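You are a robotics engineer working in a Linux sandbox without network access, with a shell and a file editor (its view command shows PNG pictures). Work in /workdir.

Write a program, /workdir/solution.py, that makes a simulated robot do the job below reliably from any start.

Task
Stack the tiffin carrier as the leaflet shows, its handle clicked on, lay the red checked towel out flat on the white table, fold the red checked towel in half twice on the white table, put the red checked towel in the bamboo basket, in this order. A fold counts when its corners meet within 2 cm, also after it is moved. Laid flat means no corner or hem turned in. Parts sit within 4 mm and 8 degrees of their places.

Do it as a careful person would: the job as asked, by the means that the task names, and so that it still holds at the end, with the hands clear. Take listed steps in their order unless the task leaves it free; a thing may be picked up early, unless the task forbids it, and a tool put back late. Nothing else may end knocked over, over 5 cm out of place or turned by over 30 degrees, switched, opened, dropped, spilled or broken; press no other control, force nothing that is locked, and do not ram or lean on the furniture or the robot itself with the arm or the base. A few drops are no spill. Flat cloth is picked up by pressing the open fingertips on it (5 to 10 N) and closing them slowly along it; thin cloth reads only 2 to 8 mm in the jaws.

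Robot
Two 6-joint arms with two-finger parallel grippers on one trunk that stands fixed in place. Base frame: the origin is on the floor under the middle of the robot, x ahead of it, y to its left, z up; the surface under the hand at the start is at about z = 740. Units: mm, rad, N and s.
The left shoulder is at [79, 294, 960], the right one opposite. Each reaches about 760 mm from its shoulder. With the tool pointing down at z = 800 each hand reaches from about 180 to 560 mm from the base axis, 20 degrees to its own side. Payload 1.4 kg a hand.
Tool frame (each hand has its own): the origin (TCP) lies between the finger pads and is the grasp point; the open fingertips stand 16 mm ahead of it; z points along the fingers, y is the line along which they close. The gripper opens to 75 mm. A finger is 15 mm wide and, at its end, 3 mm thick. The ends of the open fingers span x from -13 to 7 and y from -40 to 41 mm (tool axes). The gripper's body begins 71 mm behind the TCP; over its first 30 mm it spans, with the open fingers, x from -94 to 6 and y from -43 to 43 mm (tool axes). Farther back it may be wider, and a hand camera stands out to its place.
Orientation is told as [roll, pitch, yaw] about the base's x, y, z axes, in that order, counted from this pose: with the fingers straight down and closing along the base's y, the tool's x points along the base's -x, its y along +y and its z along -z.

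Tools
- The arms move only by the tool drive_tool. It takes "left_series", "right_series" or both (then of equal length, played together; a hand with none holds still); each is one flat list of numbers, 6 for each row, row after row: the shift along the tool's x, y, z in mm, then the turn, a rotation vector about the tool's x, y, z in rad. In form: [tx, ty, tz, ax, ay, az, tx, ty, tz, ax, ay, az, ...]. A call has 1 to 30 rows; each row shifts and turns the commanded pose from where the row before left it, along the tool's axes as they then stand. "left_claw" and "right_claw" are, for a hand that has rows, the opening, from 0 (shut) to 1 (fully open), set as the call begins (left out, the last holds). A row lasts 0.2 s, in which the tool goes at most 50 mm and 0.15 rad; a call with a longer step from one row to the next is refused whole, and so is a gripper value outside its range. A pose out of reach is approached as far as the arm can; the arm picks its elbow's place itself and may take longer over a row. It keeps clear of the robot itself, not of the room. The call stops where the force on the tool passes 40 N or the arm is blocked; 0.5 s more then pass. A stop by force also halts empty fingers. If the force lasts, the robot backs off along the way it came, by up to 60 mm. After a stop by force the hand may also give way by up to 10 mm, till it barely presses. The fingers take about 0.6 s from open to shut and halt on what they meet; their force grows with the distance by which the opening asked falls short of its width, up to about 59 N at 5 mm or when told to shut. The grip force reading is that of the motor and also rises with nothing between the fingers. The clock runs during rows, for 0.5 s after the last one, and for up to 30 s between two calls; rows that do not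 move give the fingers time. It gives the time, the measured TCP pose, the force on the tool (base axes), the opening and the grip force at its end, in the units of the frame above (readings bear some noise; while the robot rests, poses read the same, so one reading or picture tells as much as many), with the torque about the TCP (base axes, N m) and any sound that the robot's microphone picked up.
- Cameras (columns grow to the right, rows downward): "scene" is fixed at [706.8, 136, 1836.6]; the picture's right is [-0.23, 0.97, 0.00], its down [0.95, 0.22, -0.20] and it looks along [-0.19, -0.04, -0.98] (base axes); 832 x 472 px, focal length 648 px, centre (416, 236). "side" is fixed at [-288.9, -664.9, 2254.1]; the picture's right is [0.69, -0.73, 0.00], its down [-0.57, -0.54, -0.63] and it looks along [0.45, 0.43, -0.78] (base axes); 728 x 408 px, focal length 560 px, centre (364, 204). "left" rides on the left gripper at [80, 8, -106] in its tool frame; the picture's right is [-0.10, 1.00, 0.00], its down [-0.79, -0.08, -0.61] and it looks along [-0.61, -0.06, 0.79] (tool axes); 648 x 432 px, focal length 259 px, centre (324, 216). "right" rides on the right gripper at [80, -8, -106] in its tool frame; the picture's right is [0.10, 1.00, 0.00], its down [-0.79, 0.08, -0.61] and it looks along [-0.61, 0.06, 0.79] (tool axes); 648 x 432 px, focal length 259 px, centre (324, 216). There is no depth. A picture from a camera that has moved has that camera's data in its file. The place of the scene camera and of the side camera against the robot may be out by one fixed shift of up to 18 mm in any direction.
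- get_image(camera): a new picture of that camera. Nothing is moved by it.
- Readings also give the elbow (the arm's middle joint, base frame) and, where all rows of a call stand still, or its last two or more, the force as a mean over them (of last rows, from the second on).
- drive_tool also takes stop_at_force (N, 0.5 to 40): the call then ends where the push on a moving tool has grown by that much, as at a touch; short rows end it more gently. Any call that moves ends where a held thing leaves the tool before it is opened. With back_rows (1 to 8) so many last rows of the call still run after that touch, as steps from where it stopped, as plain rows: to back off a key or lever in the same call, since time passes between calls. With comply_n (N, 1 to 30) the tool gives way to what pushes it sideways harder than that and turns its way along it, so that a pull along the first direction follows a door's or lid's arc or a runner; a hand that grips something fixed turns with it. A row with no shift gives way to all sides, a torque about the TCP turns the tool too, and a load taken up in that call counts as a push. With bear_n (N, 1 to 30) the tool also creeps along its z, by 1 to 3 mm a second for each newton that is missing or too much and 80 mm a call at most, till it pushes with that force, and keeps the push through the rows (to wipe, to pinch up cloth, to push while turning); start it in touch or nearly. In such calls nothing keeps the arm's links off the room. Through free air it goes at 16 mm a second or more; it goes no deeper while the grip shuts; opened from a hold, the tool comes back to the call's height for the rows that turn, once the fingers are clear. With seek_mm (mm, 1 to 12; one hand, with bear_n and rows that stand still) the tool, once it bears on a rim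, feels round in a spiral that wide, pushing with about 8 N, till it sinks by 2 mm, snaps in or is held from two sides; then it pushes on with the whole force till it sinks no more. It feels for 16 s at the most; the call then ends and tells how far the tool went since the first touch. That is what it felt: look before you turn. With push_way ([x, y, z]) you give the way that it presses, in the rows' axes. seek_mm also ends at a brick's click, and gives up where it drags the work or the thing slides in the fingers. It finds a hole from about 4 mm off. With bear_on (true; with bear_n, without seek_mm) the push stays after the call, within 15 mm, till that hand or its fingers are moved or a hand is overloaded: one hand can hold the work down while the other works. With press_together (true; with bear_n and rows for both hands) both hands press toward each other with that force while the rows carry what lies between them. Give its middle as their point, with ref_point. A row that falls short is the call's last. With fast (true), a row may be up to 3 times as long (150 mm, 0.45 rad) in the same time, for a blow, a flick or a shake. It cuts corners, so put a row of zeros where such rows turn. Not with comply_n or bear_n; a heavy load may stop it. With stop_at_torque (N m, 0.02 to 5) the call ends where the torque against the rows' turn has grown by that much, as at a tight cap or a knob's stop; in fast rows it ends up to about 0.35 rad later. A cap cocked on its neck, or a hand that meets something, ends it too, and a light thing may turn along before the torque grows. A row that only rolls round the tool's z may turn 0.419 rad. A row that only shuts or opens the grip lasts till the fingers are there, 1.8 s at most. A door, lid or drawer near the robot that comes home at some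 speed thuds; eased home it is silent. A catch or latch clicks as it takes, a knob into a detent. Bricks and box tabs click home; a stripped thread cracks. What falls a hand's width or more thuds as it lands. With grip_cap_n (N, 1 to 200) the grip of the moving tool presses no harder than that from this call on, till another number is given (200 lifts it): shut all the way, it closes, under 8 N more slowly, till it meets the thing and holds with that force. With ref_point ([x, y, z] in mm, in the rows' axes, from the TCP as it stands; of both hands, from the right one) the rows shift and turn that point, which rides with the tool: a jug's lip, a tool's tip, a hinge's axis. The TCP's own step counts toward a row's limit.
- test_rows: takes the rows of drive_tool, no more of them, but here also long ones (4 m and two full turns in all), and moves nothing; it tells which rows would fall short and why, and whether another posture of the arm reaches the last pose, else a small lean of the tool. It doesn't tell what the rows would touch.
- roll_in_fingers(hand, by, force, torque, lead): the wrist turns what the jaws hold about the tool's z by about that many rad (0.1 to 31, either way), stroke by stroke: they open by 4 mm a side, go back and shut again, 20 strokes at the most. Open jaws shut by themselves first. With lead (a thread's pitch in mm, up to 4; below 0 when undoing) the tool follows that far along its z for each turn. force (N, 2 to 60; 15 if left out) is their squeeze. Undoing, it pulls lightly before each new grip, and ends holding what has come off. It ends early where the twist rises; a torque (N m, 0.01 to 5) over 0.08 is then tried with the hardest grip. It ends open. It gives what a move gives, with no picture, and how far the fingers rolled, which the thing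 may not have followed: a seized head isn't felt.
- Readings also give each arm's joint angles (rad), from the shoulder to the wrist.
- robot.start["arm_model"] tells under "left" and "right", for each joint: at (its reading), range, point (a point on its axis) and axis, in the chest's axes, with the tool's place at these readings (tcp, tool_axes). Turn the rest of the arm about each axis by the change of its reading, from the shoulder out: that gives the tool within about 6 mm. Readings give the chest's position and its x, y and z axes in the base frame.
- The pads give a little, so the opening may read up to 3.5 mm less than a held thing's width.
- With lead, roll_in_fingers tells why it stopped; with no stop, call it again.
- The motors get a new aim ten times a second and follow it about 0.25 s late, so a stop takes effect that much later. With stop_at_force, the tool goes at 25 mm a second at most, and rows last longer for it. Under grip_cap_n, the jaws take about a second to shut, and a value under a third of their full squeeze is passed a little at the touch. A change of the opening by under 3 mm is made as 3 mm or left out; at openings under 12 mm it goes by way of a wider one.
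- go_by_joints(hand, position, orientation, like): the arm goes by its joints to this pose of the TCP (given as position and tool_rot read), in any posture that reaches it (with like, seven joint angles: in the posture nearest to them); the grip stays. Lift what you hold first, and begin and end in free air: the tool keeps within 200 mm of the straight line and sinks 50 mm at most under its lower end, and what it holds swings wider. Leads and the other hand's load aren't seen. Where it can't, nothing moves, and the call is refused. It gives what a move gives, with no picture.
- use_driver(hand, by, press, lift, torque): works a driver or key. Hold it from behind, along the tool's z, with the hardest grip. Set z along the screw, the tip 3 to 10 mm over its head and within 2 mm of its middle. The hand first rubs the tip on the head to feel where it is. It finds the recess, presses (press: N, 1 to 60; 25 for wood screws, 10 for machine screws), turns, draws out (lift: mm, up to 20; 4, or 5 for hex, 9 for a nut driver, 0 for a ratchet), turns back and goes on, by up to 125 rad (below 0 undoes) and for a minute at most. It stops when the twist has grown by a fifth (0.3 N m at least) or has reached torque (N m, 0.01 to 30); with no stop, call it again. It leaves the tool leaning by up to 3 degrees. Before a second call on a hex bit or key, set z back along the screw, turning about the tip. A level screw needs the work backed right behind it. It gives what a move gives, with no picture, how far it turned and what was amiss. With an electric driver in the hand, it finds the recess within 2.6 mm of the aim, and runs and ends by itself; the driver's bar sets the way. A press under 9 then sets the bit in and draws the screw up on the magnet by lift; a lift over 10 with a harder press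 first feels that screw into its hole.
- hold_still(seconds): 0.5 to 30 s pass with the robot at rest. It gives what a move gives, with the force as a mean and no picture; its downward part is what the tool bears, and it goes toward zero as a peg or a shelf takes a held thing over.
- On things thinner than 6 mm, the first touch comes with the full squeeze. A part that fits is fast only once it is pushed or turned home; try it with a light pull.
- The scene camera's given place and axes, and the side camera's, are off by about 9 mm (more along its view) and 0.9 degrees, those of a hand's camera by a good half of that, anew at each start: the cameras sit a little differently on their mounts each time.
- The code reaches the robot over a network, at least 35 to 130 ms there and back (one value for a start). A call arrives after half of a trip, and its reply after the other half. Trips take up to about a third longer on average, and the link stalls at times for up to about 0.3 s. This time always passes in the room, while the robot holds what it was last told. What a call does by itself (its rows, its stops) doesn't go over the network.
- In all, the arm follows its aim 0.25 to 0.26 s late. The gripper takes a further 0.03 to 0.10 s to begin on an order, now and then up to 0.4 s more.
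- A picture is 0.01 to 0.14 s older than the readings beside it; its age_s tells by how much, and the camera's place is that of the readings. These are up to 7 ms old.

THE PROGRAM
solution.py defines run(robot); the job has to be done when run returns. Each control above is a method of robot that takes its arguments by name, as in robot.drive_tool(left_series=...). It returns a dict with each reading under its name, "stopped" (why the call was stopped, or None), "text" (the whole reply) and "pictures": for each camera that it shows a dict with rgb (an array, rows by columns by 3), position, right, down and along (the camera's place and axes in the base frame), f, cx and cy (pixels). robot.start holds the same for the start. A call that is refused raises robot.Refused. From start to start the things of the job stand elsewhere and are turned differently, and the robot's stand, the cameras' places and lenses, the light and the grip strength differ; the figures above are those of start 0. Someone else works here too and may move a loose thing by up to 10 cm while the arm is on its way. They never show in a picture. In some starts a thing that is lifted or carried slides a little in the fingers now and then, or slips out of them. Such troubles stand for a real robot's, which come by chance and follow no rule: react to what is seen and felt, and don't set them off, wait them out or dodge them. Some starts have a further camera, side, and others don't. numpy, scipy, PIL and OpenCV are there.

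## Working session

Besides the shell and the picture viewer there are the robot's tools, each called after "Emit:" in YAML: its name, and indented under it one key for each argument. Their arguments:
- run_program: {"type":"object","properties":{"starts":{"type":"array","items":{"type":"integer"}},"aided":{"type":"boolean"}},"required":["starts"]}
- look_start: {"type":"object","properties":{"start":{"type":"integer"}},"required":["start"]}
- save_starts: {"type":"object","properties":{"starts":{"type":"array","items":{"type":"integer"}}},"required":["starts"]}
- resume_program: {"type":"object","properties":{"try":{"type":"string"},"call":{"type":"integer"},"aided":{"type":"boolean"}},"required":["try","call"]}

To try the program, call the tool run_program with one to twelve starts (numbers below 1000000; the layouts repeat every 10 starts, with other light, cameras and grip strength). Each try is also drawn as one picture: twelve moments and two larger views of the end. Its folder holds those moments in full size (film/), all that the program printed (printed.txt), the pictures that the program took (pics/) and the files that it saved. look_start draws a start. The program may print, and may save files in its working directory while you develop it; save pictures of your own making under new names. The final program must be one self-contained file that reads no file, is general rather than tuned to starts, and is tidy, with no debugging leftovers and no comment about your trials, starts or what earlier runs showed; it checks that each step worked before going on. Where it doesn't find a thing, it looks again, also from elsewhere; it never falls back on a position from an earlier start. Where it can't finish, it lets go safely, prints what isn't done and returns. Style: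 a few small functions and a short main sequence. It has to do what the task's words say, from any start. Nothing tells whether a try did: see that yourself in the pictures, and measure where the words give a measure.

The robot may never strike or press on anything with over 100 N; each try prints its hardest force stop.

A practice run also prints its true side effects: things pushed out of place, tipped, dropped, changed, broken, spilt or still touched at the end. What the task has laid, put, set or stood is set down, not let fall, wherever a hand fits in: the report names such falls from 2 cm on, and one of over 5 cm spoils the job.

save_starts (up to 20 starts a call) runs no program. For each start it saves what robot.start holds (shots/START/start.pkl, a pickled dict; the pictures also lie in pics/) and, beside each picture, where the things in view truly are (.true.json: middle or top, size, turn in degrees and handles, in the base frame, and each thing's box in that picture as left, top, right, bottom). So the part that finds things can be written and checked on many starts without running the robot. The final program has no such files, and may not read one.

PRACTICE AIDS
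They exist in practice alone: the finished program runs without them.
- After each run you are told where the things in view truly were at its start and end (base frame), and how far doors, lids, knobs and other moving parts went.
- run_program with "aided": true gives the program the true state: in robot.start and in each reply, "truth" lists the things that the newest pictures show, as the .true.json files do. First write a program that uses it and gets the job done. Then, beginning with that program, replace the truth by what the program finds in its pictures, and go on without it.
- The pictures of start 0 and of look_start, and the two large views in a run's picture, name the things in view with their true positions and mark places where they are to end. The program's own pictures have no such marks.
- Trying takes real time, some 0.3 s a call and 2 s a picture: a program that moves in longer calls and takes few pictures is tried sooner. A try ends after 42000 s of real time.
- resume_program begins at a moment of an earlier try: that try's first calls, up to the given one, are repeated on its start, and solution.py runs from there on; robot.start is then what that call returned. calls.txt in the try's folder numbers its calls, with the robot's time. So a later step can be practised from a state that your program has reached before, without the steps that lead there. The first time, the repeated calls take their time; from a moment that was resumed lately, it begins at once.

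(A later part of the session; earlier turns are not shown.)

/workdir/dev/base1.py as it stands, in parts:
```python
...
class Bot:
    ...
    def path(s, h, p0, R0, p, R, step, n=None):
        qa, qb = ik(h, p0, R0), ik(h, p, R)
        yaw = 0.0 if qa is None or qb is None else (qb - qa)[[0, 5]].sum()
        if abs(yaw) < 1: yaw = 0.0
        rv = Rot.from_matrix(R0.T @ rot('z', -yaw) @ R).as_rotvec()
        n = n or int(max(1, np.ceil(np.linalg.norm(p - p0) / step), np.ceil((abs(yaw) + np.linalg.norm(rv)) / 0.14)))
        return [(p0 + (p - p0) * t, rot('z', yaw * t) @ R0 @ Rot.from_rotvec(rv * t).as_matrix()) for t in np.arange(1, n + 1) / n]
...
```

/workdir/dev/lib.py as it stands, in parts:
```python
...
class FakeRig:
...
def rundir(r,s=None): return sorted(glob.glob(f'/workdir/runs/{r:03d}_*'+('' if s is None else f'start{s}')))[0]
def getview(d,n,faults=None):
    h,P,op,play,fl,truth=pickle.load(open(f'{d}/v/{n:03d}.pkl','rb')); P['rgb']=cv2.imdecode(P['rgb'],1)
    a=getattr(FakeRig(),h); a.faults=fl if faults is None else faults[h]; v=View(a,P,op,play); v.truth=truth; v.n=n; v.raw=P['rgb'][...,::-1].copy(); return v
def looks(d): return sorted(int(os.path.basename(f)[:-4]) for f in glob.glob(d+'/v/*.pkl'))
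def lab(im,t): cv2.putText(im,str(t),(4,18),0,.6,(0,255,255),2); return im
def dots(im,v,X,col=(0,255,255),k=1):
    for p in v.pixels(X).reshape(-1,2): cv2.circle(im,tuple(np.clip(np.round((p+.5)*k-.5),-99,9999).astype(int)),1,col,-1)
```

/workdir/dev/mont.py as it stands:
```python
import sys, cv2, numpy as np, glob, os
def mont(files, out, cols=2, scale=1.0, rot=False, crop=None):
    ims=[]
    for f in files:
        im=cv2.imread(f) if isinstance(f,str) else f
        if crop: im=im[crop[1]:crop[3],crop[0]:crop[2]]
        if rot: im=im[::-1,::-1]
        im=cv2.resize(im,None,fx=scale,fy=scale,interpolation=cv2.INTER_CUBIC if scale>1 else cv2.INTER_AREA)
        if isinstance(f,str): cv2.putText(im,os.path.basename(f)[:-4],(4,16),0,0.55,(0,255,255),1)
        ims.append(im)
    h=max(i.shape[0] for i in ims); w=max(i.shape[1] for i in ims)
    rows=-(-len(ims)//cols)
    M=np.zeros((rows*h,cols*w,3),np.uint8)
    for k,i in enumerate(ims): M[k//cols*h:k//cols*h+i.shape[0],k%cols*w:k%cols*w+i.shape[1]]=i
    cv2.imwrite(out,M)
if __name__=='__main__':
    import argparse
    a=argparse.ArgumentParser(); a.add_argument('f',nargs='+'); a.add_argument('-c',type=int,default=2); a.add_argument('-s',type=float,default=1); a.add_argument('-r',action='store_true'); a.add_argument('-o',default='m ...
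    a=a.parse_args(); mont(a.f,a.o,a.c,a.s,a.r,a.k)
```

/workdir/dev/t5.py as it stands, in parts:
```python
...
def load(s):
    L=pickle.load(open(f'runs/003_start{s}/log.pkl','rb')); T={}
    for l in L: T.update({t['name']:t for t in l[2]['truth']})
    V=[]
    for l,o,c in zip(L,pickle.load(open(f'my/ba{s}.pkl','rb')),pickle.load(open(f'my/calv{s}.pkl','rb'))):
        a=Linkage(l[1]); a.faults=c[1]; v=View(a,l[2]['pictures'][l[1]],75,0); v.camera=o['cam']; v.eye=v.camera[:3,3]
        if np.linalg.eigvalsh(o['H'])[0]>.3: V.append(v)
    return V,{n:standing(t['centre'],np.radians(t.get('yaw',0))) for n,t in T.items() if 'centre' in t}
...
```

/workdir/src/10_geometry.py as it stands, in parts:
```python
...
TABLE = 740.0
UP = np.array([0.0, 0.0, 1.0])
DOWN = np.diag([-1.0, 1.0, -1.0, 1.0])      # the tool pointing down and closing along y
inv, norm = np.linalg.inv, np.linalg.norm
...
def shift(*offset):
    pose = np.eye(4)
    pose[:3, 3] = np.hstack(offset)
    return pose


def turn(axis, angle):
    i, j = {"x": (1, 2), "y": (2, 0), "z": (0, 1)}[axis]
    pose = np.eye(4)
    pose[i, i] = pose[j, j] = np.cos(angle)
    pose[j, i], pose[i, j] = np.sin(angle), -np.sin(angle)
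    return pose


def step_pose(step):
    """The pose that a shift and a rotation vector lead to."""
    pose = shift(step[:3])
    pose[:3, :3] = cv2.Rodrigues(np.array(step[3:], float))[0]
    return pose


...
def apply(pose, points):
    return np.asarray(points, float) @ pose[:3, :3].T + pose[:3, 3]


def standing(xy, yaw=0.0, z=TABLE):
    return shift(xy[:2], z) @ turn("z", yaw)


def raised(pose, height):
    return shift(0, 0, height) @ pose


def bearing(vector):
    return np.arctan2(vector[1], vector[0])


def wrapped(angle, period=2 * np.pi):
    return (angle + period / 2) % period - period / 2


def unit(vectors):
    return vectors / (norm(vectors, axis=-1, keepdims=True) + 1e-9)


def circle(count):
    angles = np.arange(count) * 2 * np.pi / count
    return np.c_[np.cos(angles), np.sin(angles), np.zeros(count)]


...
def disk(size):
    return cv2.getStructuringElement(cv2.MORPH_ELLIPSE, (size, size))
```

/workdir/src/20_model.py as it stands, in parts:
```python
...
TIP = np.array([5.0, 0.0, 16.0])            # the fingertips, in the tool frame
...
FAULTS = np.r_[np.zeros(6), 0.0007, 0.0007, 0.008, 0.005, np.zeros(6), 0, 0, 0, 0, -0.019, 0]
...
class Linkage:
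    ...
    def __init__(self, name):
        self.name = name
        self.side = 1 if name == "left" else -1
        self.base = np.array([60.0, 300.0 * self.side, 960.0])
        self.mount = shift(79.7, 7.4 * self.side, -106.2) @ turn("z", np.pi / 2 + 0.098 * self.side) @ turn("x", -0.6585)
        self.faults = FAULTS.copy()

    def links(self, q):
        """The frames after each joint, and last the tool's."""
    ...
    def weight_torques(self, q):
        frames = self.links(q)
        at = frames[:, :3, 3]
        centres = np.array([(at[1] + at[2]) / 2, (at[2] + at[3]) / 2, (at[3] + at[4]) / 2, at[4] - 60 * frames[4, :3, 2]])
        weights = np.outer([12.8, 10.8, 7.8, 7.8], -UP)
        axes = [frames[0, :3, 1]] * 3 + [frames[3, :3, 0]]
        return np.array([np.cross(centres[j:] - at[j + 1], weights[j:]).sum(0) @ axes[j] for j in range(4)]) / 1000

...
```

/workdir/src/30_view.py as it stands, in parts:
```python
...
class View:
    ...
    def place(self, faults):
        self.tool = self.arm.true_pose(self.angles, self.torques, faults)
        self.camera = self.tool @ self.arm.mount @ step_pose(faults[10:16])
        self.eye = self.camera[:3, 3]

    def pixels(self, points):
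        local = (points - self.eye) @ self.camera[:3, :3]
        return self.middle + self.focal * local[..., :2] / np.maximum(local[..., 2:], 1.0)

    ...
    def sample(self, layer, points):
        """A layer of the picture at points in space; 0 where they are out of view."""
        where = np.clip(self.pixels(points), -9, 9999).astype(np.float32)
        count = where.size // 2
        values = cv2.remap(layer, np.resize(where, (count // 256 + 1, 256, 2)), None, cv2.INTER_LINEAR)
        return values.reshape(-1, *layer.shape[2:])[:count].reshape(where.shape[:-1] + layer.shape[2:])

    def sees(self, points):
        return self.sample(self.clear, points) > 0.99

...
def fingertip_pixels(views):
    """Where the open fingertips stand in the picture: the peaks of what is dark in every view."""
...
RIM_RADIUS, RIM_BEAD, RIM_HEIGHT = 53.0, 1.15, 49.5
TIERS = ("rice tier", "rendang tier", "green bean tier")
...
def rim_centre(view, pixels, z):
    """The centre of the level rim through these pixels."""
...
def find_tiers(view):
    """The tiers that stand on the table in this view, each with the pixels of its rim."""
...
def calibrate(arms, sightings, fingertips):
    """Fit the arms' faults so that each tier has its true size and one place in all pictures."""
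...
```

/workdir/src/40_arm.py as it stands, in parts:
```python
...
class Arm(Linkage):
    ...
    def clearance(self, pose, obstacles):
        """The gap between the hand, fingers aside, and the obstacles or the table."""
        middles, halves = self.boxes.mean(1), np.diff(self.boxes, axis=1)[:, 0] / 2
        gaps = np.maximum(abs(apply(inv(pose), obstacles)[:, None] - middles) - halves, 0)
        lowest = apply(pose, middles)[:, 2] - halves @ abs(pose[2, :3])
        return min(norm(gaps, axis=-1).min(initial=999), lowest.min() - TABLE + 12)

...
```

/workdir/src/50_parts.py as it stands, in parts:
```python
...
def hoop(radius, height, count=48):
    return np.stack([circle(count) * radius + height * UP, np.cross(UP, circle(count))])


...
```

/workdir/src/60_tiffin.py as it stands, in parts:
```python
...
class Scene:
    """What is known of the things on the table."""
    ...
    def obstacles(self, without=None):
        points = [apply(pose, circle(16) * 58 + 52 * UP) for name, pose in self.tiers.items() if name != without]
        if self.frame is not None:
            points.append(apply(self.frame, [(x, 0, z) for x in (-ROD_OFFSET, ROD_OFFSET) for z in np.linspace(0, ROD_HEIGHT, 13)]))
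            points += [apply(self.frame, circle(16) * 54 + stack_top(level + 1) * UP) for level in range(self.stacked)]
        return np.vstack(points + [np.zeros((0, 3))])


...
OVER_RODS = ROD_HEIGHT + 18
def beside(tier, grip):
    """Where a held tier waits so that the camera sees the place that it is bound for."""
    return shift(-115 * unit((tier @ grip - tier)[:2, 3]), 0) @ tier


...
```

```bash
cd /workdir; for s in 1 2 3 5 6 7 8 9; do echo -n "$s "; grep -E '^(survey)' runs/008_start$s/log.txt | sed 's/ 740.0 | y/ /g; s/ p0.0 r0.0//g'; done; sed -n '/^survey/,/^Trace/p' runs/008_start8/log.txt | cut -c1-120 | tail -14;  sed -n '/^nominal/,/^Trace/p' runs/008_start5/log.txt | grep -v '^   \.'| cut -c1-120 | tail -42
```

```text
1 survey <421.2 296.6 89.5> <428.4 -45.8 177.5> <434.3 121.2 140.5> <562.1 296.5 87.5>
2 survey <426.7 250.8 89.5> <432.6 -61.5 5.0> <438.2 103.3 178.0> <558.8 249.1 91.0>
3 survey <420.0 296.9 93.2> <482.1 -51.8 93.0> <449.5 120.1 173.0> <574.3 298.3 88.0>
5 survey <407.0 345.6 88.9> <452.3 22.4 0.0> <427.8 189.6 174.0> <561.0 345.3 81.5>
6 survey <314.0 357.2 85.0> <330.6 11.3 30.0> <337.9 194.9 4.5> <474.7 346.3 0.5>
7 survey <398.2 254.7 177.4> <407.4 -50.0 9.0> <418.6 98.2 8.0> <573.2 292.6 100.5>
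8 survey <416.3 350.1 90.0> <394.9 9.6 113.5> <408.8 200.0 175.5> <584.8 350.0 85.5>
9 survey <424.6 251.3 89.3> <445.2 -81.2 21.5> <408.5 88.3 93.5> <564.0 250.6 88.5>
   . 31 l t49 n1 <341.1 9.1 802.0 | y-81.5 p-8.3 r-0.1> F [-1.3,0.6,-0.3] op 25.80
   look 32 left
   . 33 l t50 n2 <344.0 6.2 780.9 | y-81.8 p-9.0 r0.4> F [0.7,0.1,0.7] op 25.80
   . 34 l t51 n1 <341.6 8.6 776.5 | y-82.0 p-8.7 r-0.2> F [1.8,-1.4,0.4] op 25.80
   . 35 l t52 n3 <341.5 9.0 775.4 | y-81.8 p-8.6 r-0.2> F [0.0,0.0,2.3] op 2.30
      TRUE rice tier ([401,7,766],110,0)
   . 36 l t54 n5 <338.8 10.0 830.9 | y-82.0 p-8.3 r-0.9> F [-0.9,1.7,-1.8] op 0.00
   !! 36 {'stopped': 'stopped in row 5 (left hand): the held thing left the tool; the commanded pose is now the measured
      TRUE rice tier ([391,16,766],110,0)
   . 37 l t54 n1 <341.7 11.1 842.7 | y-81.8 p-8.2 r-0.5> F [-2.6,2.4,-1.4] op 0.00
   . 38 l t55 n1 <342.7 9.6 846.6 | y-81.9 p-8.4 r-0.1> F [-0.2,-0.1,-0.8] op 0.00
nominal <-15.8 -48.6 53.1 | y-14.9 p-8.6 r0.0>
   look 39 left
Traceback (most recent call last):
nominal <-15.8 -48.6 53.1 | y-14.9 p-8.6 r0.0>
   look 46 left
held <-16.3 -49.4 52.9 | y-12.8 p-8.4 r-0.6>
   cal left [-0.4,0.4,0.1,2.3,-0.9,2.7] [2.6,-2.1,6.2] [0.9,3.6,-2.6] 0.8s 32221211
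      TRUE rice tier ([309,390,966],90,1)
   look 48 left
held <-16.0 -49.3 52.7 | y-13.0 p-8.4 r-0.8>
frame <408.2 344.7 740.0 | y89.5 p0.0 r0.0> 0.78
      TRUE rice tier ([419,350,964],91,1)
      TRUE leaflet ([872,295,873],-78,0)
      TRUE rice tier ([418,350,965],91,0)
   look 50 left
held <-15.8 -49.3 52.6 | y-12.8 p-8.4 r-0.8>
frame <409.3 344.8 740.0 | y90.7 p0.0 r0.0> 0.50
      TRUE rice tier ([419,349,916],92,1)
      TRUE rice tier ([418,350,919],92,0)
   look 53 left
      TRUE tiffin frame ([416,351,831],-90,0)
      TRUE rice tier ([418,348,903],92,4)
down 135.00 <-0.5 -0.5 139.5 | y-0.1 p0.0 r-0.3>
      TRUE tiffin frame ([416,348,833],-90,2)
      TRUE rice tier ([419,342,886],91,19)
down 118.00 <0.6 -2.3 123.1 | y0.0 p-0.3 r-1.2>
      TRUE tiffin frame ([415,342,831],-87,0)
      TRUE rice tier ([413,338,820],93,28)
down 65.00 <0.6 3.3 57.9 | y0.2 p-0.4 r0.6>
      TRUE rice tier ([414,338,788],92,28)
down 12.00 <-0.0 1.0 24.4 | y0.1 p-0.1 r0.4>
      TRUE rice tier ([414,338,788],93,27)
down -1.00 <0.4 -0.1 21.1 | y0.3 p-0.0 r-0.3>
down -1.00 <-0.5 -0.7 19.0 | y0.1 p0.0 r-0.5>
   look 60 left
Traceback (most recent call last):
```

```bash
cd /workdir && sed -n '/^nominal/,/^Trace/p' runs/008_start7/log.txt | grep -E 'nominal|held|frame|look'| cut -c1-120 | tr '\n' ';' | sed 's/  */ /g; s/TRUE tiffin frame/TF/g'
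```

```text
nominal <-15.8 48.6 53.1 | y14.9 p-8.6 r0.0>; look 37 left;held <-15.3 49.4 51.8 | y11.6 p-8.6 r0.4>; look 39 left;held <-14.8 49.4 51.2 | y11.7 p-8.4 r0.3>;frame <399.0 251.9 740.0 | y-0.9 p0.0 r0.0> 0.58; look 41 left;held <-14.4 49.4 51.1 | y11.3 p-8.5 r0.3>;frame <398.9 251.4 740.0 | y0.4 p0.0 r0.0> 0.44; look 49 left; TF ([390,262,831],-179,0); TF ([396,262,831],-179,0); TF ([398,261,831],-180,0); look 56 left;held <-14.4 49.8 55.3 | y11.3 p-9.5 r0.8>; look 58 left; look 63 left; look 66 left; look 68 left;nominal <-16.6 48.3 53.3 | y14.9 p-17.2 r-0.0>; look 73 left;held <-16.2 48.9 53.4 | y12.7 p-16.9 r0.6>; look 75 left;held <-16.7 48.7 53.7 | y13.0 p-17.0 r0.7>;frame <399.9 251.1 740.0 | y1.2 p0.0 r0.0> 0.70; look 77 left;held <-16.3 48.8 53.7 | y12.4 p-17.0 r0.7>;frame <399.4 251.1 740.0 | y0.5 p0.0 r0.0> 0.58; look 80 left; TF ([399,260,831],-178,1); TF ([411,260,831],-179,0); TF ([411,261,831],-178,0); look 87 left;held <-13.9 49.4 52.2 | y10.7 p2.5 r-0.4>; look 89 left; look 93 left; look 96 left; look 98 left; TF ([410,261,831],-178,0);nominal <-12.2 -49.6 53.3 | y-9.7 p-17.2 r0.0>; look 103 left;held <-8.2 -51.4 52.6 | y-4.3 p-17.2 r-1.0>; look 105 left;held <-7.8 -51.4 52.5 | y-4.2 p-17.3 r-1.0>;frame <407.1 253.2 740.0 | y2.9 p0.0 r0.0> 0.85; look 107 left;held <-7.6 -51.5 52.6 | y-3.9 p-17.3 r-1.0>;frame <413.6 252.8 740.0 | y0.3 p0.0 r0.0> 0.73; look 110 left; TF ([411,261,831],-178,0); TF ([412,260,832],-177,1); TF ([412,259,831],-177,1); look 117 left;held <-7.9 -51.0 53.3 | y-5.4 p-14.9 r-4.1>; TF ([412,259,831],-177,0); look 119 left; look 123 left;
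```

```bash
cd /workdir/dev && cat > t7.py <<'E'
from lib import *
ims=[]
for s,ns,fr in ((5,(48,50,53),(407.0,345.6,88.9)),(7,(39,41,49),(398.2,254.7,177.4))):
    d=rundir(8,s)
    F=standing(fr[:2],np.radians(fr[2]))
    for n in ns:
        v=getview(d,n); k=1.5
        im=cv2.resize(v.raw,None,fx=k,fy=k,interpolation=cv2.INTER_CUBIC)
        dots(im,v,apply(F,[(x,0,z) for x in (-64,64) for z in np.linspace(0,182,12)]),k=k)
        dots(im,v,apply(F,hoop(54,4,24)[0]),(0,0,255),k=k)
        ims.append(lab(im[:450,150:800].copy(),f'{s}/{n}'))
        print(s,n,np.round(v.angles,2),v.torques)
mont(ims,'/workdir/my/a.png',3,1)
E
python3 t7.py
```

```text
5 48 [0.29 0.09 1.66 1.26 0.14 0.99] [ 6.22  5.41  0.12 -0.06]
5 50 [0.12 0.52 1.1  1.42 0.15 1.18] [ 9.64  5.28  0.07 -0.06]
5 53 [0.12 0.5  1.3  1.23 0.15 1.19] [ 9.6   5.37  0.07 -0.06]
7 39 [-0.26  0.45  1.22  1.35  0.1   0.34] [ 9.21  5.42  0.17 -0.03]
7 41 [0.01 0.26 1.46 1.28 0.07 0.08] [ 7.74  5.46  0.19 -0.01]
7 49 [0.01 0.26 1.65 1.11 0.08 0.11] [ 7.7   5.45  0.18 -0.01]
```

View /workdir/my/a.png

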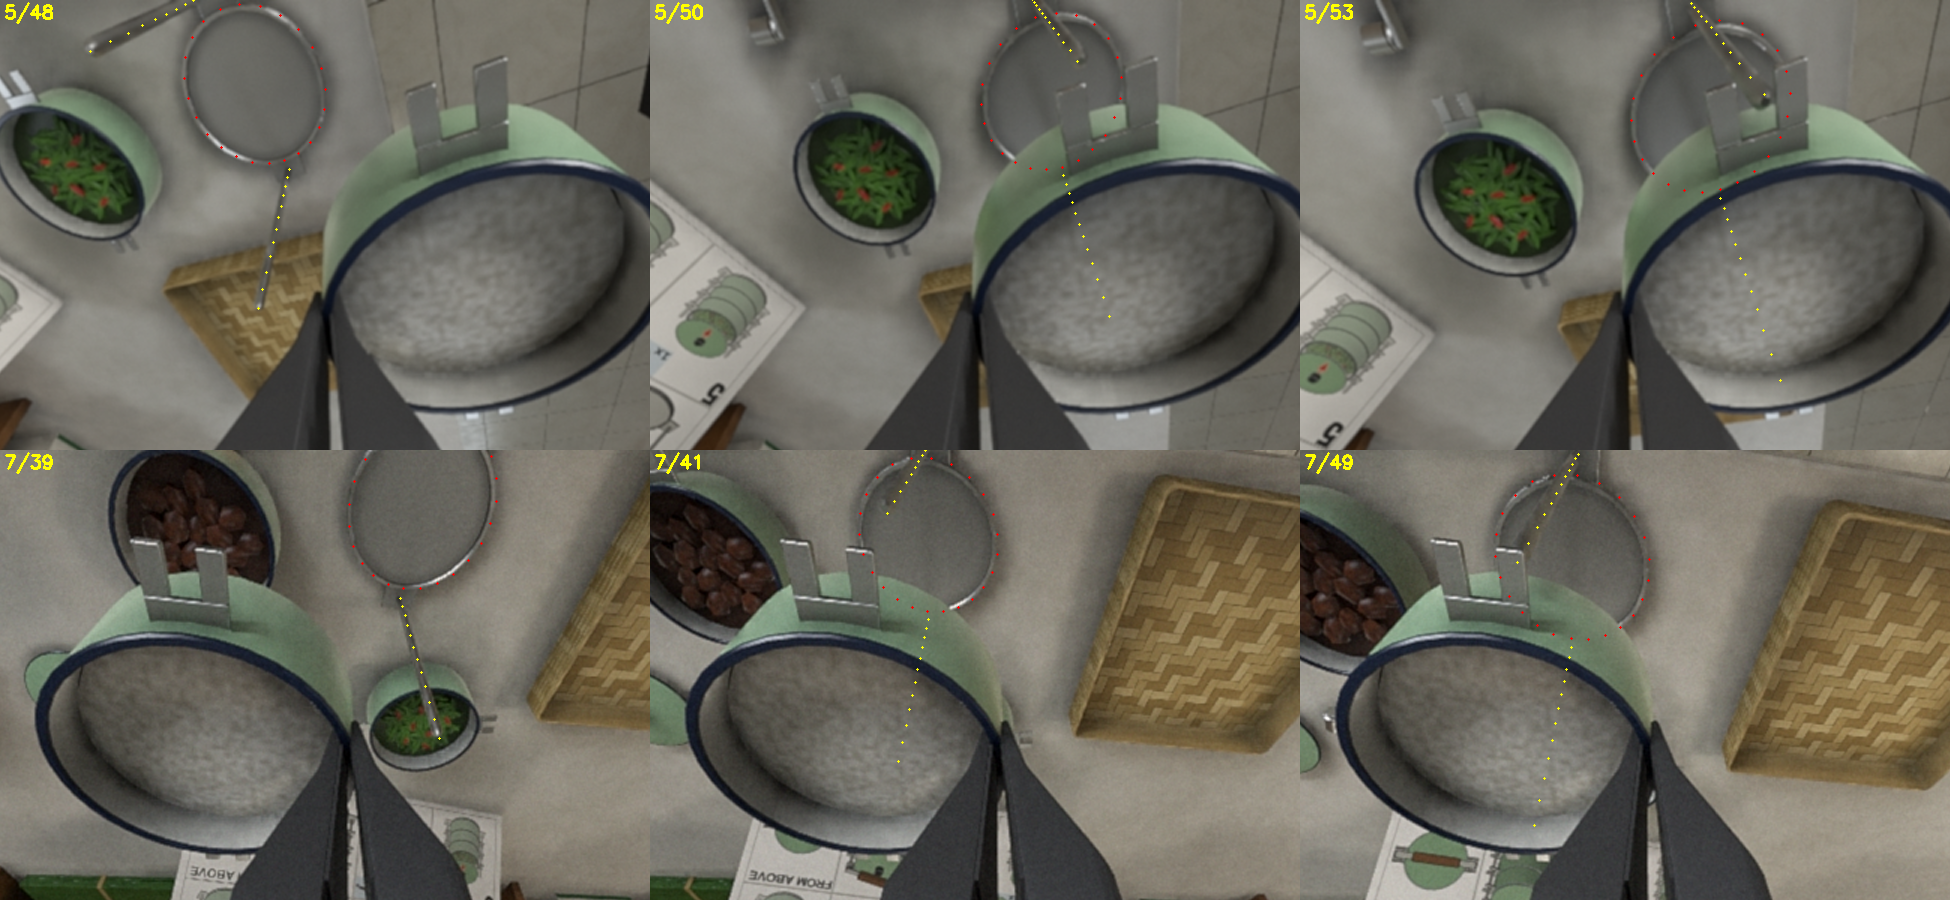

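```bash
cd /workdir && python3 - <<'E'
p='src/20_model.py'; s=open(p).read()
s=s.replace('''        self.faults = FAULTS.copy()
''','''        self.faults = FAULTS.copy()
        self.load, self.load_centre = 0.0, np.zeros(3)
''')
s=s.replace('''        centres = np.array([(at[1] + at[2]) / 2, (at[2] + at[3]) / 2, (at[3] + at[4]) / 2, at[4] - 60 * frames[4, :3, 2]])
        weights = np.outer([12.8, 10.8, 7.8, 7.8], -UP)
''','''        centres = np.array([*(at[1:4] + at[2:5]) / 2, at[4] - 60 * frames[4, :3, 2], apply(frames[6], self.load_centre)])
        weights = np.outer([12.8, 10.8, 7.8, 7.8, self.load], -UP)
''')
open(p,'w').write(s)
E
cd dev; cat > t8.py <<'E'
from lib import *
import re
def P(t):
    x,y,z,a,b,c=map(float,re.findall(r'-?\d+\.\d+',t)); return shift(x,y,z)@turn('z',np.radians(a))@turn('y',np.radians(b))@turn('x',np.radians(c))
def rigid(A,B):
    a,b=A.mean(0),B.mean(0); H=(A-a).T@(B-b); th=np.arctan2(H[0,1]-H[1,0],H[0,0]+H[1,1]); return shift(b,0)@turn('z',th)@shift(-a,0)
for r,s in ((7,0),(7,4),(8,5),(8,6),(8,7)):
    d=rundir(r,s); L=open(d+'/log.txt').read().split('\n')
    sv=[P(t) for t in re.findall('<.*?>',[l for l in L if l.startswith('survey')][0])]
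    v=getview(d,looks(d)[10]); T=np.array([v.truth[k]['centre'][:2] for k in ('tiffin frame',)+TIERS])
    G=rigid(np.array([p[:2,3] for p in sv]),T)
    print(s,'gauge res',np.round((apply(G,[p[:3,3] for p in sv])[:,:2]-T).ravel(),1), 'yaw',np.degrees(wrapped(bearing((G@sv[0])[:2,0])-np.radians(v.truth['tiffin frame']['yaw']),np.pi)).round(1))
    k=-1;c=0
    for l in L:
        if l.startswith('nominal'): k+=1;c=0
        if l.startswith('   look'): n=int(l.split()[1])
        if l.startswith('held'):
            c+=1
            if c>3: continue
            g=P(l)@DOWN; v=getview(d,n); t=v.truth[TIERS[k]]; out=[]
            for w in (0,3):
                v.arm.load,v.arm.load_centre=w,apply(inv(g),[0,0,20]); v.torques=v.arm.weight_torques(v.angles+v.arm.faults[:6]); v.place(v.arm.faults)
                p=G@v.tool@inv(g); out+=[np.round(apply(p,[0,0,26])-t['centre'],1)]
            print('  ',k,n,*out,np.degrees(wrapped(bearing(p[:2,0])-np.radians(t['yaw']),np.pi)).round(1),np.degrees(np.arccos(p[2,2])).round(1),t['tilt'],v.torques[2:])
E
python3 t8.py
```

```text
0 gauge res [ 0.2 -0.4  0.1 -0.  -0.3  0.3  0.1  0.1] yaw -0.3
   0 36 [0.5 1.7 0.5] [ 0.7  2.9 -0.4] 0.6 0.9 1 [0.21 0.04]
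   0 38 [-1.5 -2.4 -1.9] [-1.3 -2.4 -2.2] 1.1 3.9 3 [0.06 0.16]
   0 41 [-2.1 -3.1 -1.5] [-0.9 -3.1 -2.1] 0.7 0.8 1 [-0.11  0.09]
   1 74 [-1.   0.2 -0.1] [-1.2 -0.4 -0.6] -0.7 0.7 1 [-0.21  0.  ]
   1 76 [-1.3 -0.5 -1.5] [-1.2 -0.1 -1.8] -0.4 2.2 2 [0.14 0.14]
   1 78 [-1.2 -0.7 -0.1] [-0.8 -0.5 -0.5] -0.0 0.7 1 [0.02 0.1 ]
   2 113 [-0.3 -2.4  1.4] [-0.5 -2.3  0.8] -2.1 0.6 1 [0.33 0.34]
   2 115 [-0.3 -1.6 -1. ] [-0.6 -1.4 -1.4] -1.7 0.3 1 [0.62 0.27]
   2 117 [-0.2 -1.  -0.9] [-0.4 -0.9 -1.3] -1.1 0.3 1 [0.46 0.32]
4 gauge res [ 0.4 -0.1  0.2 -0.3 -0.6  0.2  0.   0.2] yaw -0.6
   0 45 [-1.3  0.3  0.2] [-1.6  0.1 -0.4] 0.5 1.3 1 [ 0.07 -0.13]
   0 47 [-1.8 -1.3 -1.7] [-0.9 -1.3 -2. ] -0.8 0.7 1 [-0.03 -0.07]
   0 50 [-2.5 -1.4  0.2] [-1.3 -1.3 -0.2] 0.7 0.4 1 [-0.06 -0.06]
   1 84 [-0.1  0.7  0.4] [-0.7  0.5 -0.1] 0.3 1.0 1 [ 0.43 -0.16]
   1 86 [-1.8 -0.1  0.8] [-1.8 -0.3  0.5] -0.1 2.1 2 [ 0.19 -0.21]
   1 89 [-1.7 -0.5  1.8] [-1.2 -0.6  1.4] 0.0 0.3 1 [ 0.01 -0.23]
   2 118 [ 0.8 -1.2  2.1] [ 0.2 -1.7  1.3] 0.3 1.3 1 [0.46 0.01]
   2 120 [-0.8 -0.2  0.1] [-0.9 -0.4 -0.2] 0.9 2.1 1 [ 0.28 -0.22]
   2 123 [-1.4  0.5  0.7] [-1.3  0.3  0.4] 1.0 0.4 1 [ 0.1  -0.23]
5 gauge res [-0.4 -0.7 -0.1 -0.2 -0.2  0.6  0.6  0.3] yaw -0.2
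   0 46 [1.7 0.4 1.3] [1.4 0.1 0.6] -0.6 0.8 1 [ 0.13 -0.14]
   0 48 [-0.8 -0.9  1.3] [-0.  -0.7  0.9] -0.2 1.1 1 [-0.   -0.09]
   0 50 [-1.  -0.   0.9] [0.2 0.1 0.3] -0.4 0.2 0 [-0.08 -0.07]
6 gauge res [-0.3  0.5 -0.  -0.5  0.  -0.   0.3  0.1] yaw -0.6
   0 42 [-1.4  1.2  0. ] [-0.8  0.4 -0.6] -0.9 0.1 0 [-0.05 -0.08]
   0 44 [ 0.  -0.  -1.4] [ 0.6  0.  -1.7] -0.6 0.5 1 [ 0.02 -0.13]
   0 46 [-0.4  1.   0.1] [ 0.4  1.  -0.3] -0.4 1.0 1 [-0.   -0.09]
   1 80 [ 0.7  1.1 -0.6] [ 0.5  0.8 -1. ] -0.3 1.5 1 [ 0.12 -0.15]
   1 82 [ 0.1  1.4 -1. ] [ 0.3  1.3 -1.2] -0.1 1.2 1 [ 0.09 -0.1 ]
   1 84 [-0.7 -0.2 -0. ] [ 0.  -0.1 -0.4] -0.3 0.3 1 [-0.   -0.09]
   2 113 [0.9 2.  0.8] [0.6 1.1 0.1] -0.2 0.7 0 [ 0.22 -0.14]
   2 115 [-1.   1.4 -1. ] [-0.8  1.2 -1.2] 0.3 1.7 2 [ 0.1  -0.11]
   2 117 [-0.8  1.2 -0.1] [ 0.1  1.3 -0.4] -0.7 0.3 1 [-0.02 -0.1 ]
7 gauge res [ 0.2 -0.5 -0.3 -0.1  0.3  0.3 -0.2  0.3] yaw 0.0
   0 37 [0.9 0.8 1.1] [1.1 2.  0.2] 0.8 0.8 1 [0.24 0.05]
   0 39 [-1.9 -1.   0.1] [-1.9  0.  -0.7] 0.2 0.3 0 [0.22 0.13]
   0 41 [-1.  -1.4 -0.4] [-1.1 -0.6 -1. ] 0.7 0.2 0 [0.2  0.15]
   1 73 [-0.4 -0.3  0.5] [-0.8  0.4 -0.2] 0.5 0.1 0 [ 0.42 -0.02]
   1 75 [-1.2  0.   0.4] [-1.4  1.1 -0.4] -0.2 0.8 1 [0.51 0.04]
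   1 77 [-1.1 -0.6  0.3] [-1.4  0.5 -0.4] 0.9 0.7 1 [0.47 0.1 ]
   2 103 [ 0.8 -2.   2.2] [-0.5 -2.   1.2] -1.2 0.5 0 [0.15 0.17]
   2 105 [-1.2  1.1  0.7] [-1.4  0.1 -0. ] -0.7 1.5 1 [ 0.52 -0.09]
   2 107 [-1.   0.5  0.4] [-1.4  0.1 -0.2] -0.7 0.4 0 [ 0.46 -0.16]
```

```bash
cd /workdir/dev; cat >> lib.py <<'E'
import re
def PP(t):
    x,y,z,a,b,c=map(float,re.findall(r'-?\d+\.\d+',t)[:6]); return shift(x,y,z)@turn('z',np.radians(a))@turn('y',np.radians(b))@turn('x',np.radians(c))
def rigid(A,B):
    a,b=A.mean(0),B.mean(0); H=(A-a).T@(B-b); th=np.arctan2(H[0,1]-H[1,0],H[0,0]+H[1,1]); return shift(b,0)@turn('z',th)@shift(-a,0)
E
cat > t9.py <<'E'
from lib import *
for s in (1,3):
    d=rundir(8,s); L=open(d+'/log.txt').read().split('\n')
    sv=[PP(t) for t in re.findall('<.*?>',[l for l in L if l.startswith('survey')][0])]
    sc=Scene(FakeRig()); sc.frame=sv[0]; sc.tiers=dict(zip(TIERS,sv[1:])); arm=sc.rig.left; name=TIERS[0]; ob=sc.obstacles(name); R=[]
    seat=raised(sc.frame,4)
    for side, slant, lean, taken, put in itertools.product((1, -1), (0.17, 0.26, 0.45, 0.7), (0, 0.15, 0.3, 0.45, 0.6), (0, np.pi), (0, np.pi)):
        grip = turn("z", side * slant) @ shift(11 * lean - 7, 51 * side, RIM_HEIGHT - 13) @ turn("y", -lean) @ DOWN @ shift(-TIP)
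        start, end = sc.tiers[name] @ turn("z", taken), seat @ turn("z", put)
        over = raised(sc.frame, OVER_RODS) @ turn("z", put)
        poses = [pose @ grip for pose in (start, raised(start, 70), beside(over, grip), over, raised(end, 50), end)]
        lw=np.array(list(map(arm.leeway,poses))); gap=np.array([arm.clearance(p,ob) for p in poses])
        R.append((min(lw.min()-.04,(gap.min()-7)/50),side,slant,lean,taken>0,put>0,lw,gap.round()))
    for r in sorted(R,key=lambda r:-r[0])[:6]: print(s,*r[1:])
E
python3 t9.py
```

```text
1 1 0.45 0.15 True True [0.63 0.41 0.22 0.04 0.61 0.77] [ 69. 138. 140. 136.  24.   9.]
1 1 0.45 0 True False [0.51 0.29 0.02 0.09 0.09 0.09] [ 62. 132. 132. 136.  24.   9.]
1 1 0.26 0.15 True True [0.64 0.42 0.2  0.01 0.58 0.74] [ 67. 135. 141. 137.  19.  16.]
1 1 0.17 0.15 True True [ 0.64  0.41  0.19 -0.    0.57  0.68] [ 65. 134. 141. 137.  14.  14.]
1 1 0.26 0 True False [ 0.46  0.22 -0.01  0.16  0.32  0.32] [ 63. 133. 132. 134.  19.   5.]
1 1 0.17 0 True True [ 0.43  0.19  0.16 -0.03  0.54  0.7 ] [ 63. 133. 133. 133.  14.   4.]
3 -1 0.45 0.15 True False [0.43 0.18 0.22 0.04 0.6  0.76] [ 77. 147. 140. 136.  24.   9.]
3 -1 0.26 0.15 True False [0.43 0.16 0.19 0.01 0.57 0.7 ] [ 77. 147. 141. 137.  19.  16.]
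3 -1 0.17 0.15 True False [ 0.4   0.1   0.18 -0.01  0.56  0.62] [ 77. 147. 141. 137.  14.  14.]
3 -1 0.17 0.15 True True [ 0.4   0.1  -0.07  0.13  0.42  0.42] [ 77. 147. 141. 137.  14.  14.]
3 -1 0.26 0.15 True True [ 0.43  0.16 -0.08  0.11  0.31  0.31] [ 77. 147. 141. 137.  19.  16.]
3 -1 0.45 0.15 True True [ 0.43  0.18 -0.08  0.08  0.08  0.08] [ 77. 147. 140. 136.  24.   9.]
```

```bash
cd /workdir/dev; cat >> lib.py <<'E'
def surveyed(r,s):
    """calibrated survey views, gauge (mine->truth), truth"""
    d=rundir(r,s); f=f'/workdir/my/cal_{r}_{s}.pkl'; N=looks(d)[:11]
    if not os.path.exists(f):
        V=[getview(d,n) for n in N]; rig=FakeRig()
        for v in V: v.arm=getattr(rig,v.arm.name)
        tips=[(W[0],fingertip_pixels(W)) for W in (V[:5],V[5:])]
        for _ in range(2):
            S=[(v,find_tiers(v)) for v in V]; calibrate(rig.arms,S,tips)
        C=np.array([np.median([rim_centre(v,t[k],TABLE+RIM_HEIGHT) for v,t in S if k in t],0)[:2] for k in TIERS])
        pickle.dump(({a.name:a.faults for a in rig.arms},rigid(C,np.array([V[-1].truth[k]['centre'][:2] for k in TIERS]))),open(f,'wb'))
    F,G=pickle.load(open(f,'rb')); V=[getview(d,n,F) for n in N]
    return V,G,V[-1].truth
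SETS=[(7,0),(8,1),(8,2),(8,3),(7,4),(8,5),(8,6),(8,7),(8,8),(8,9)]
E
cat > t10.py <<'E'
from lib import *
ims=[]
for r,s in SETS:
    V,G,T=surveyed(r,s); out=[]
    for name,z,pts in (('tiffin lid',8,circle(12)*35),('tiffin handle',18,np.c_[np.linspace(-30,30,12),np.zeros((12,2))])):
        P=inv(G)@standing(T[name]['centre'],np.radians(T[name]['yaw']),TABLE+z); X=apply(P,pts)
        W=[v for v in V if v.sees(X).all()]
        out+=[len(W),np.median([np.median(v.sample(v.rgb,X),0) for v in W],0)]
        v=min(W or V,key=lambda v:norm(v.eye-P[:3,3])); c=v.pixels(P[:3,3]).astype(int)
        ims.append(lab(cv2.resize(cv2.getRectSubPix(v.raw,(120,80),tuple(c.astype(float))),None,fx=3,fy=3,interpolation=cv2.INTER_CUBIC),s))
    print(s,*out)
mont(ims[::2]+ims[1::2],'/workdir/my/a.png',5,1)
E
python3 t10.py
```

```text
0 7 [0.81 0.98 0.86] 6 [0.64 0.6  0.57]
1 7 [0.83 1.   0.88] 5 [0.84 0.83 0.83]
2 6 [0.8  0.99 0.85] 5 [0.76 0.73 0.71]
3 6 [0.79 0.95 0.81] 5 [0.78 0.75 0.73]
4 6 [0.76 0.92 0.8 ] 5 [0.78 0.73 0.68]
5 1 [0.81 0.99 0.86] 4 [0.71 0.68 0.68]
6 6 [0.72 0.89 0.75] 6 [0.74 0.68 0.65]
7 6 [0.78 0.96 0.84] 5 [0.66 0.61 0.58]
8 2 [0.8  0.98 0.84] 3 [0.6  0.59 0.58]
9 6 [0.81 1.   0.86] 5 [0.69 0.67 0.66]
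```

View /workdir/my/a.png

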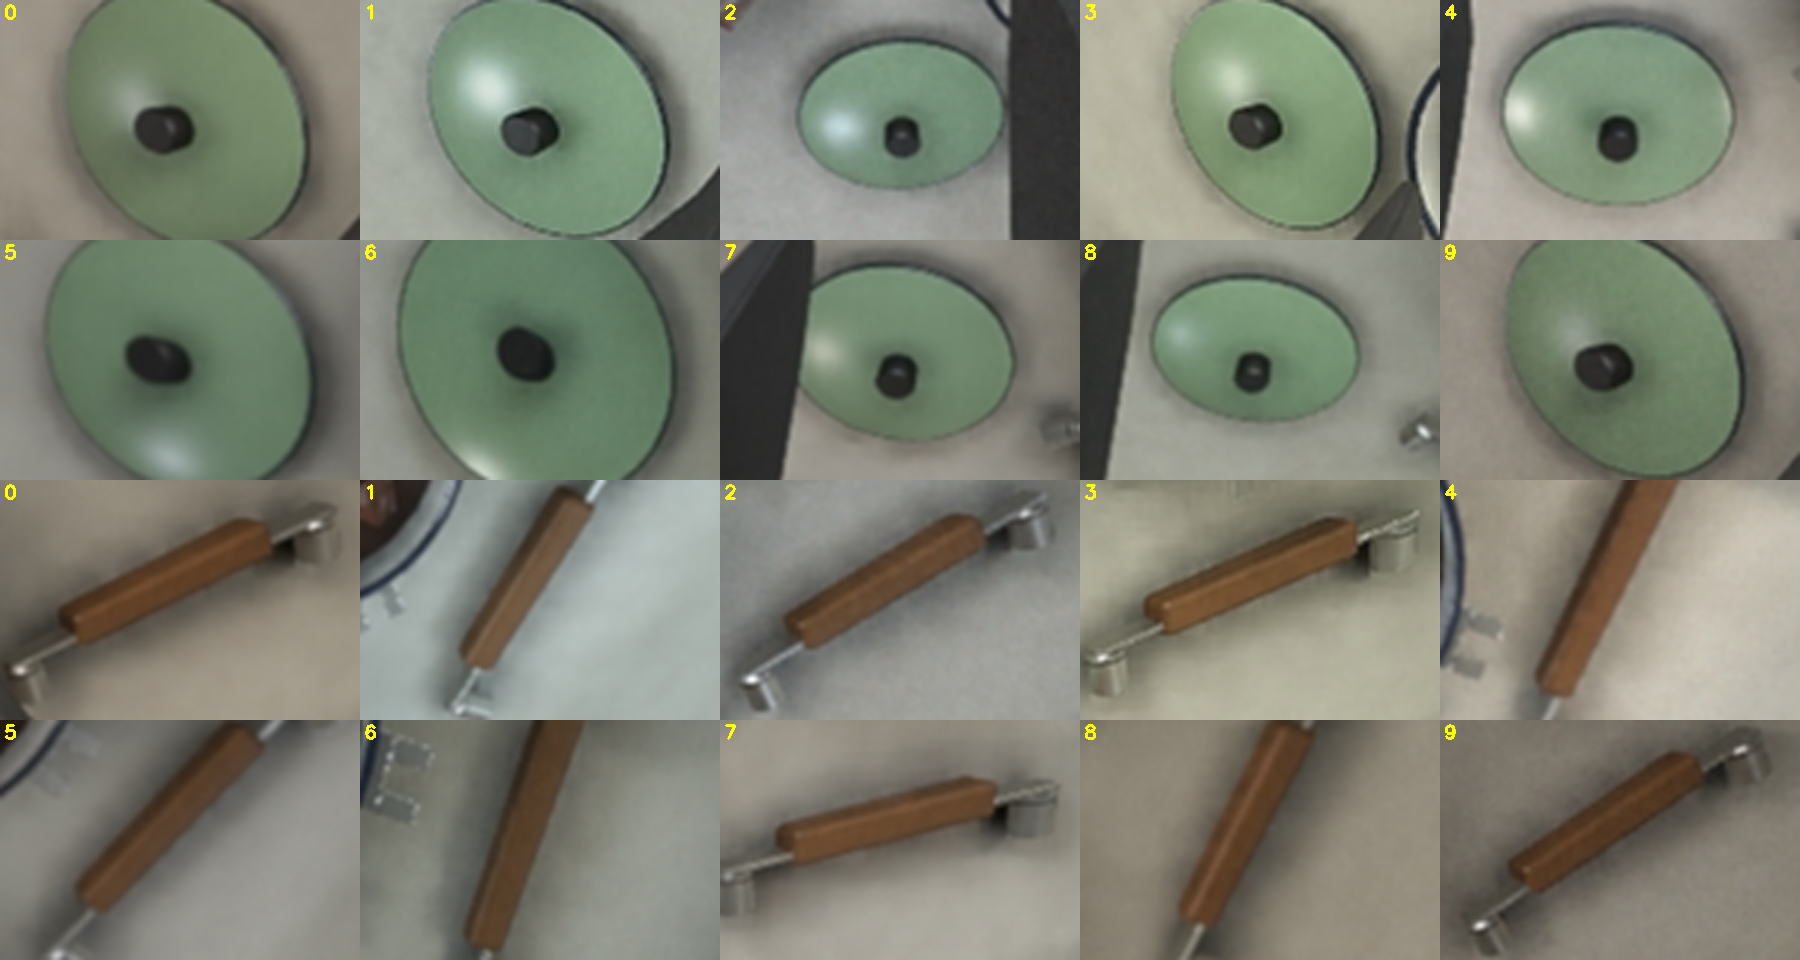

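```bash
cd /workdir/dev; cat > t11.py <<'E'
from lib import *
def blob_edge(view, layer, points):
    mask=((cv2.GaussianBlur(layer,(0,0),0.7)>1)*view.clear).astype(np.uint8)
    n,labels=cv2.connectedComponents(mask)
    px=np.round(view.pixels(points[view.sees(points)])).astype(int)
    hits=np.bincount(labels[px[:,1],px[:,0]],minlength=n); hits[0]=0
    if hits.max()==0: return np.zeros((0,2))
    c=max(cv2.findContours((labels==hits.argmax()).astype(np.uint8),cv2.RETR_EXTERNAL,cv2.CHAIN_APPROX_NONE)[0],key=len)[:,0]
    ok=cv2.erode(view.clear,disk(5),borderValue=0)[c[:,1],c[:,0]]>0
    return c[ok].astype(float)
def sil(view,pixels,points):
    hull=view.pixels(points); hull=hull[cv2.convexHull(hull.astype(np.float32),returnPoints=False).ravel()]
    normals=unit(np.roll(hull,-1,0)-hull)@[[0,-1],[1,0]]
    return (pixels@normals.T-(hull*normals).sum(1)).max(1)+0.45
box=np.array(list(itertools.product((-1,1),repeat=3)))
for r,s in SETS:
    V,G,T=surveyed(r,s)
    P=inv(G)@standing(T['tiffin lid']['centre'])
    E=[(v,blob_edge(v,v.rgb@np.float32([-.5,1,-.5])/0.07,apply(P,circle(12)*35+8*UP))) for v in V if norm(v.eye-P[:3,3])<520]
    f=lambda x: np.concatenate([sil(v,e,apply(P,circle(72)*x[2]+[x[0],x[1],x[3]])) for v,e in E])
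    a=least_squares(f,[0,0,54,5],loss='cauchy',f_scale=.7)
    t=T['tiffin handle']; yaw=np.radians(t['yaw'])
    P=inv(G)@standing(t['centre'],yaw,TABLE+9)@turn('x',np.pi/2)@shift(0,0,8)
    E=[(v,blob_edge(v,v.rgb@np.float32([1,0,-1])/0.16,apply(P,np.c_[np.linspace(-30,30,12),np.zeros((12,2))]))) for v in V if norm(v.eye-P[:3,3])<520]
    g=lambda x: np.concatenate([sil(v,e,apply(P@step_pose([x[0],x[6],x[1],0,x[2]/57.3,0]),box*x[3:6])) for v,e in E])
    b=least_squares(g,[0,0,0,40,9,7,0],loss='cauchy',f_scale=.7)
    print(s,a.x,np.median(abs(a.fun)).round(2),b.x,np.median(abs(b.fun)).round(2))
E
python3 t11.py
```

```text
0 [-0.29  0.88 53.11  7.77] 0.34 [ 0.72 -1.56  0.13 40.36  7.36  6.56 -0.91] 0.28
1 [-1.91  0.89 52.5   8.61] 0.35 [ 0.1   0.24  0.12 39.81  5.57  6.34  0.66] 0.4
2 [-0.88  0.43 53.08  8.7 ] 0.35 [ 0.97 -1.18  0.1  40.42  6.65  6.59 -1.04] 0.3
3 [-0.95  0.96 52.74  7.01] 0.65 [-0.44 -0.07 -0.55 40.68  7.07  6.29  1.06] 0.43
4 [ 0.84  1.19 53.    7.22] 0.38 [-1.12 -1.52  0.19 41.13  1.5   7.45  3.18] 0.35
5 [ 2.19 -0.68 53.63  5.56] 0.54 [-1.   -4.87 -0.76 40.83  8.33  4.83 -5.64] 0.53
6 [ 0.39 -0.76 53.46  7.31] 0.45 [-0.33 -1.88 -0.45 40.74  5.27  6.47 -0.43] 0.4
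7 [-0.96 -0.27 53.18  8.16] 0.32 [ 0.69 -1.72 -0.57 40.86  6.05  6.82 -0.14] 0.3
8 [ 1.21 -1.34 53.42  6.15] 0.57 [ 0.02 -2.39 -0.64 40.45  6.77  6.82 -1.97] 0.3
9 [-0.7   0.45 53.04  8.36] 0.39 [ 0.04 -0.42  0.03 40.05  7.21  6.71  0.31] 0.35
```

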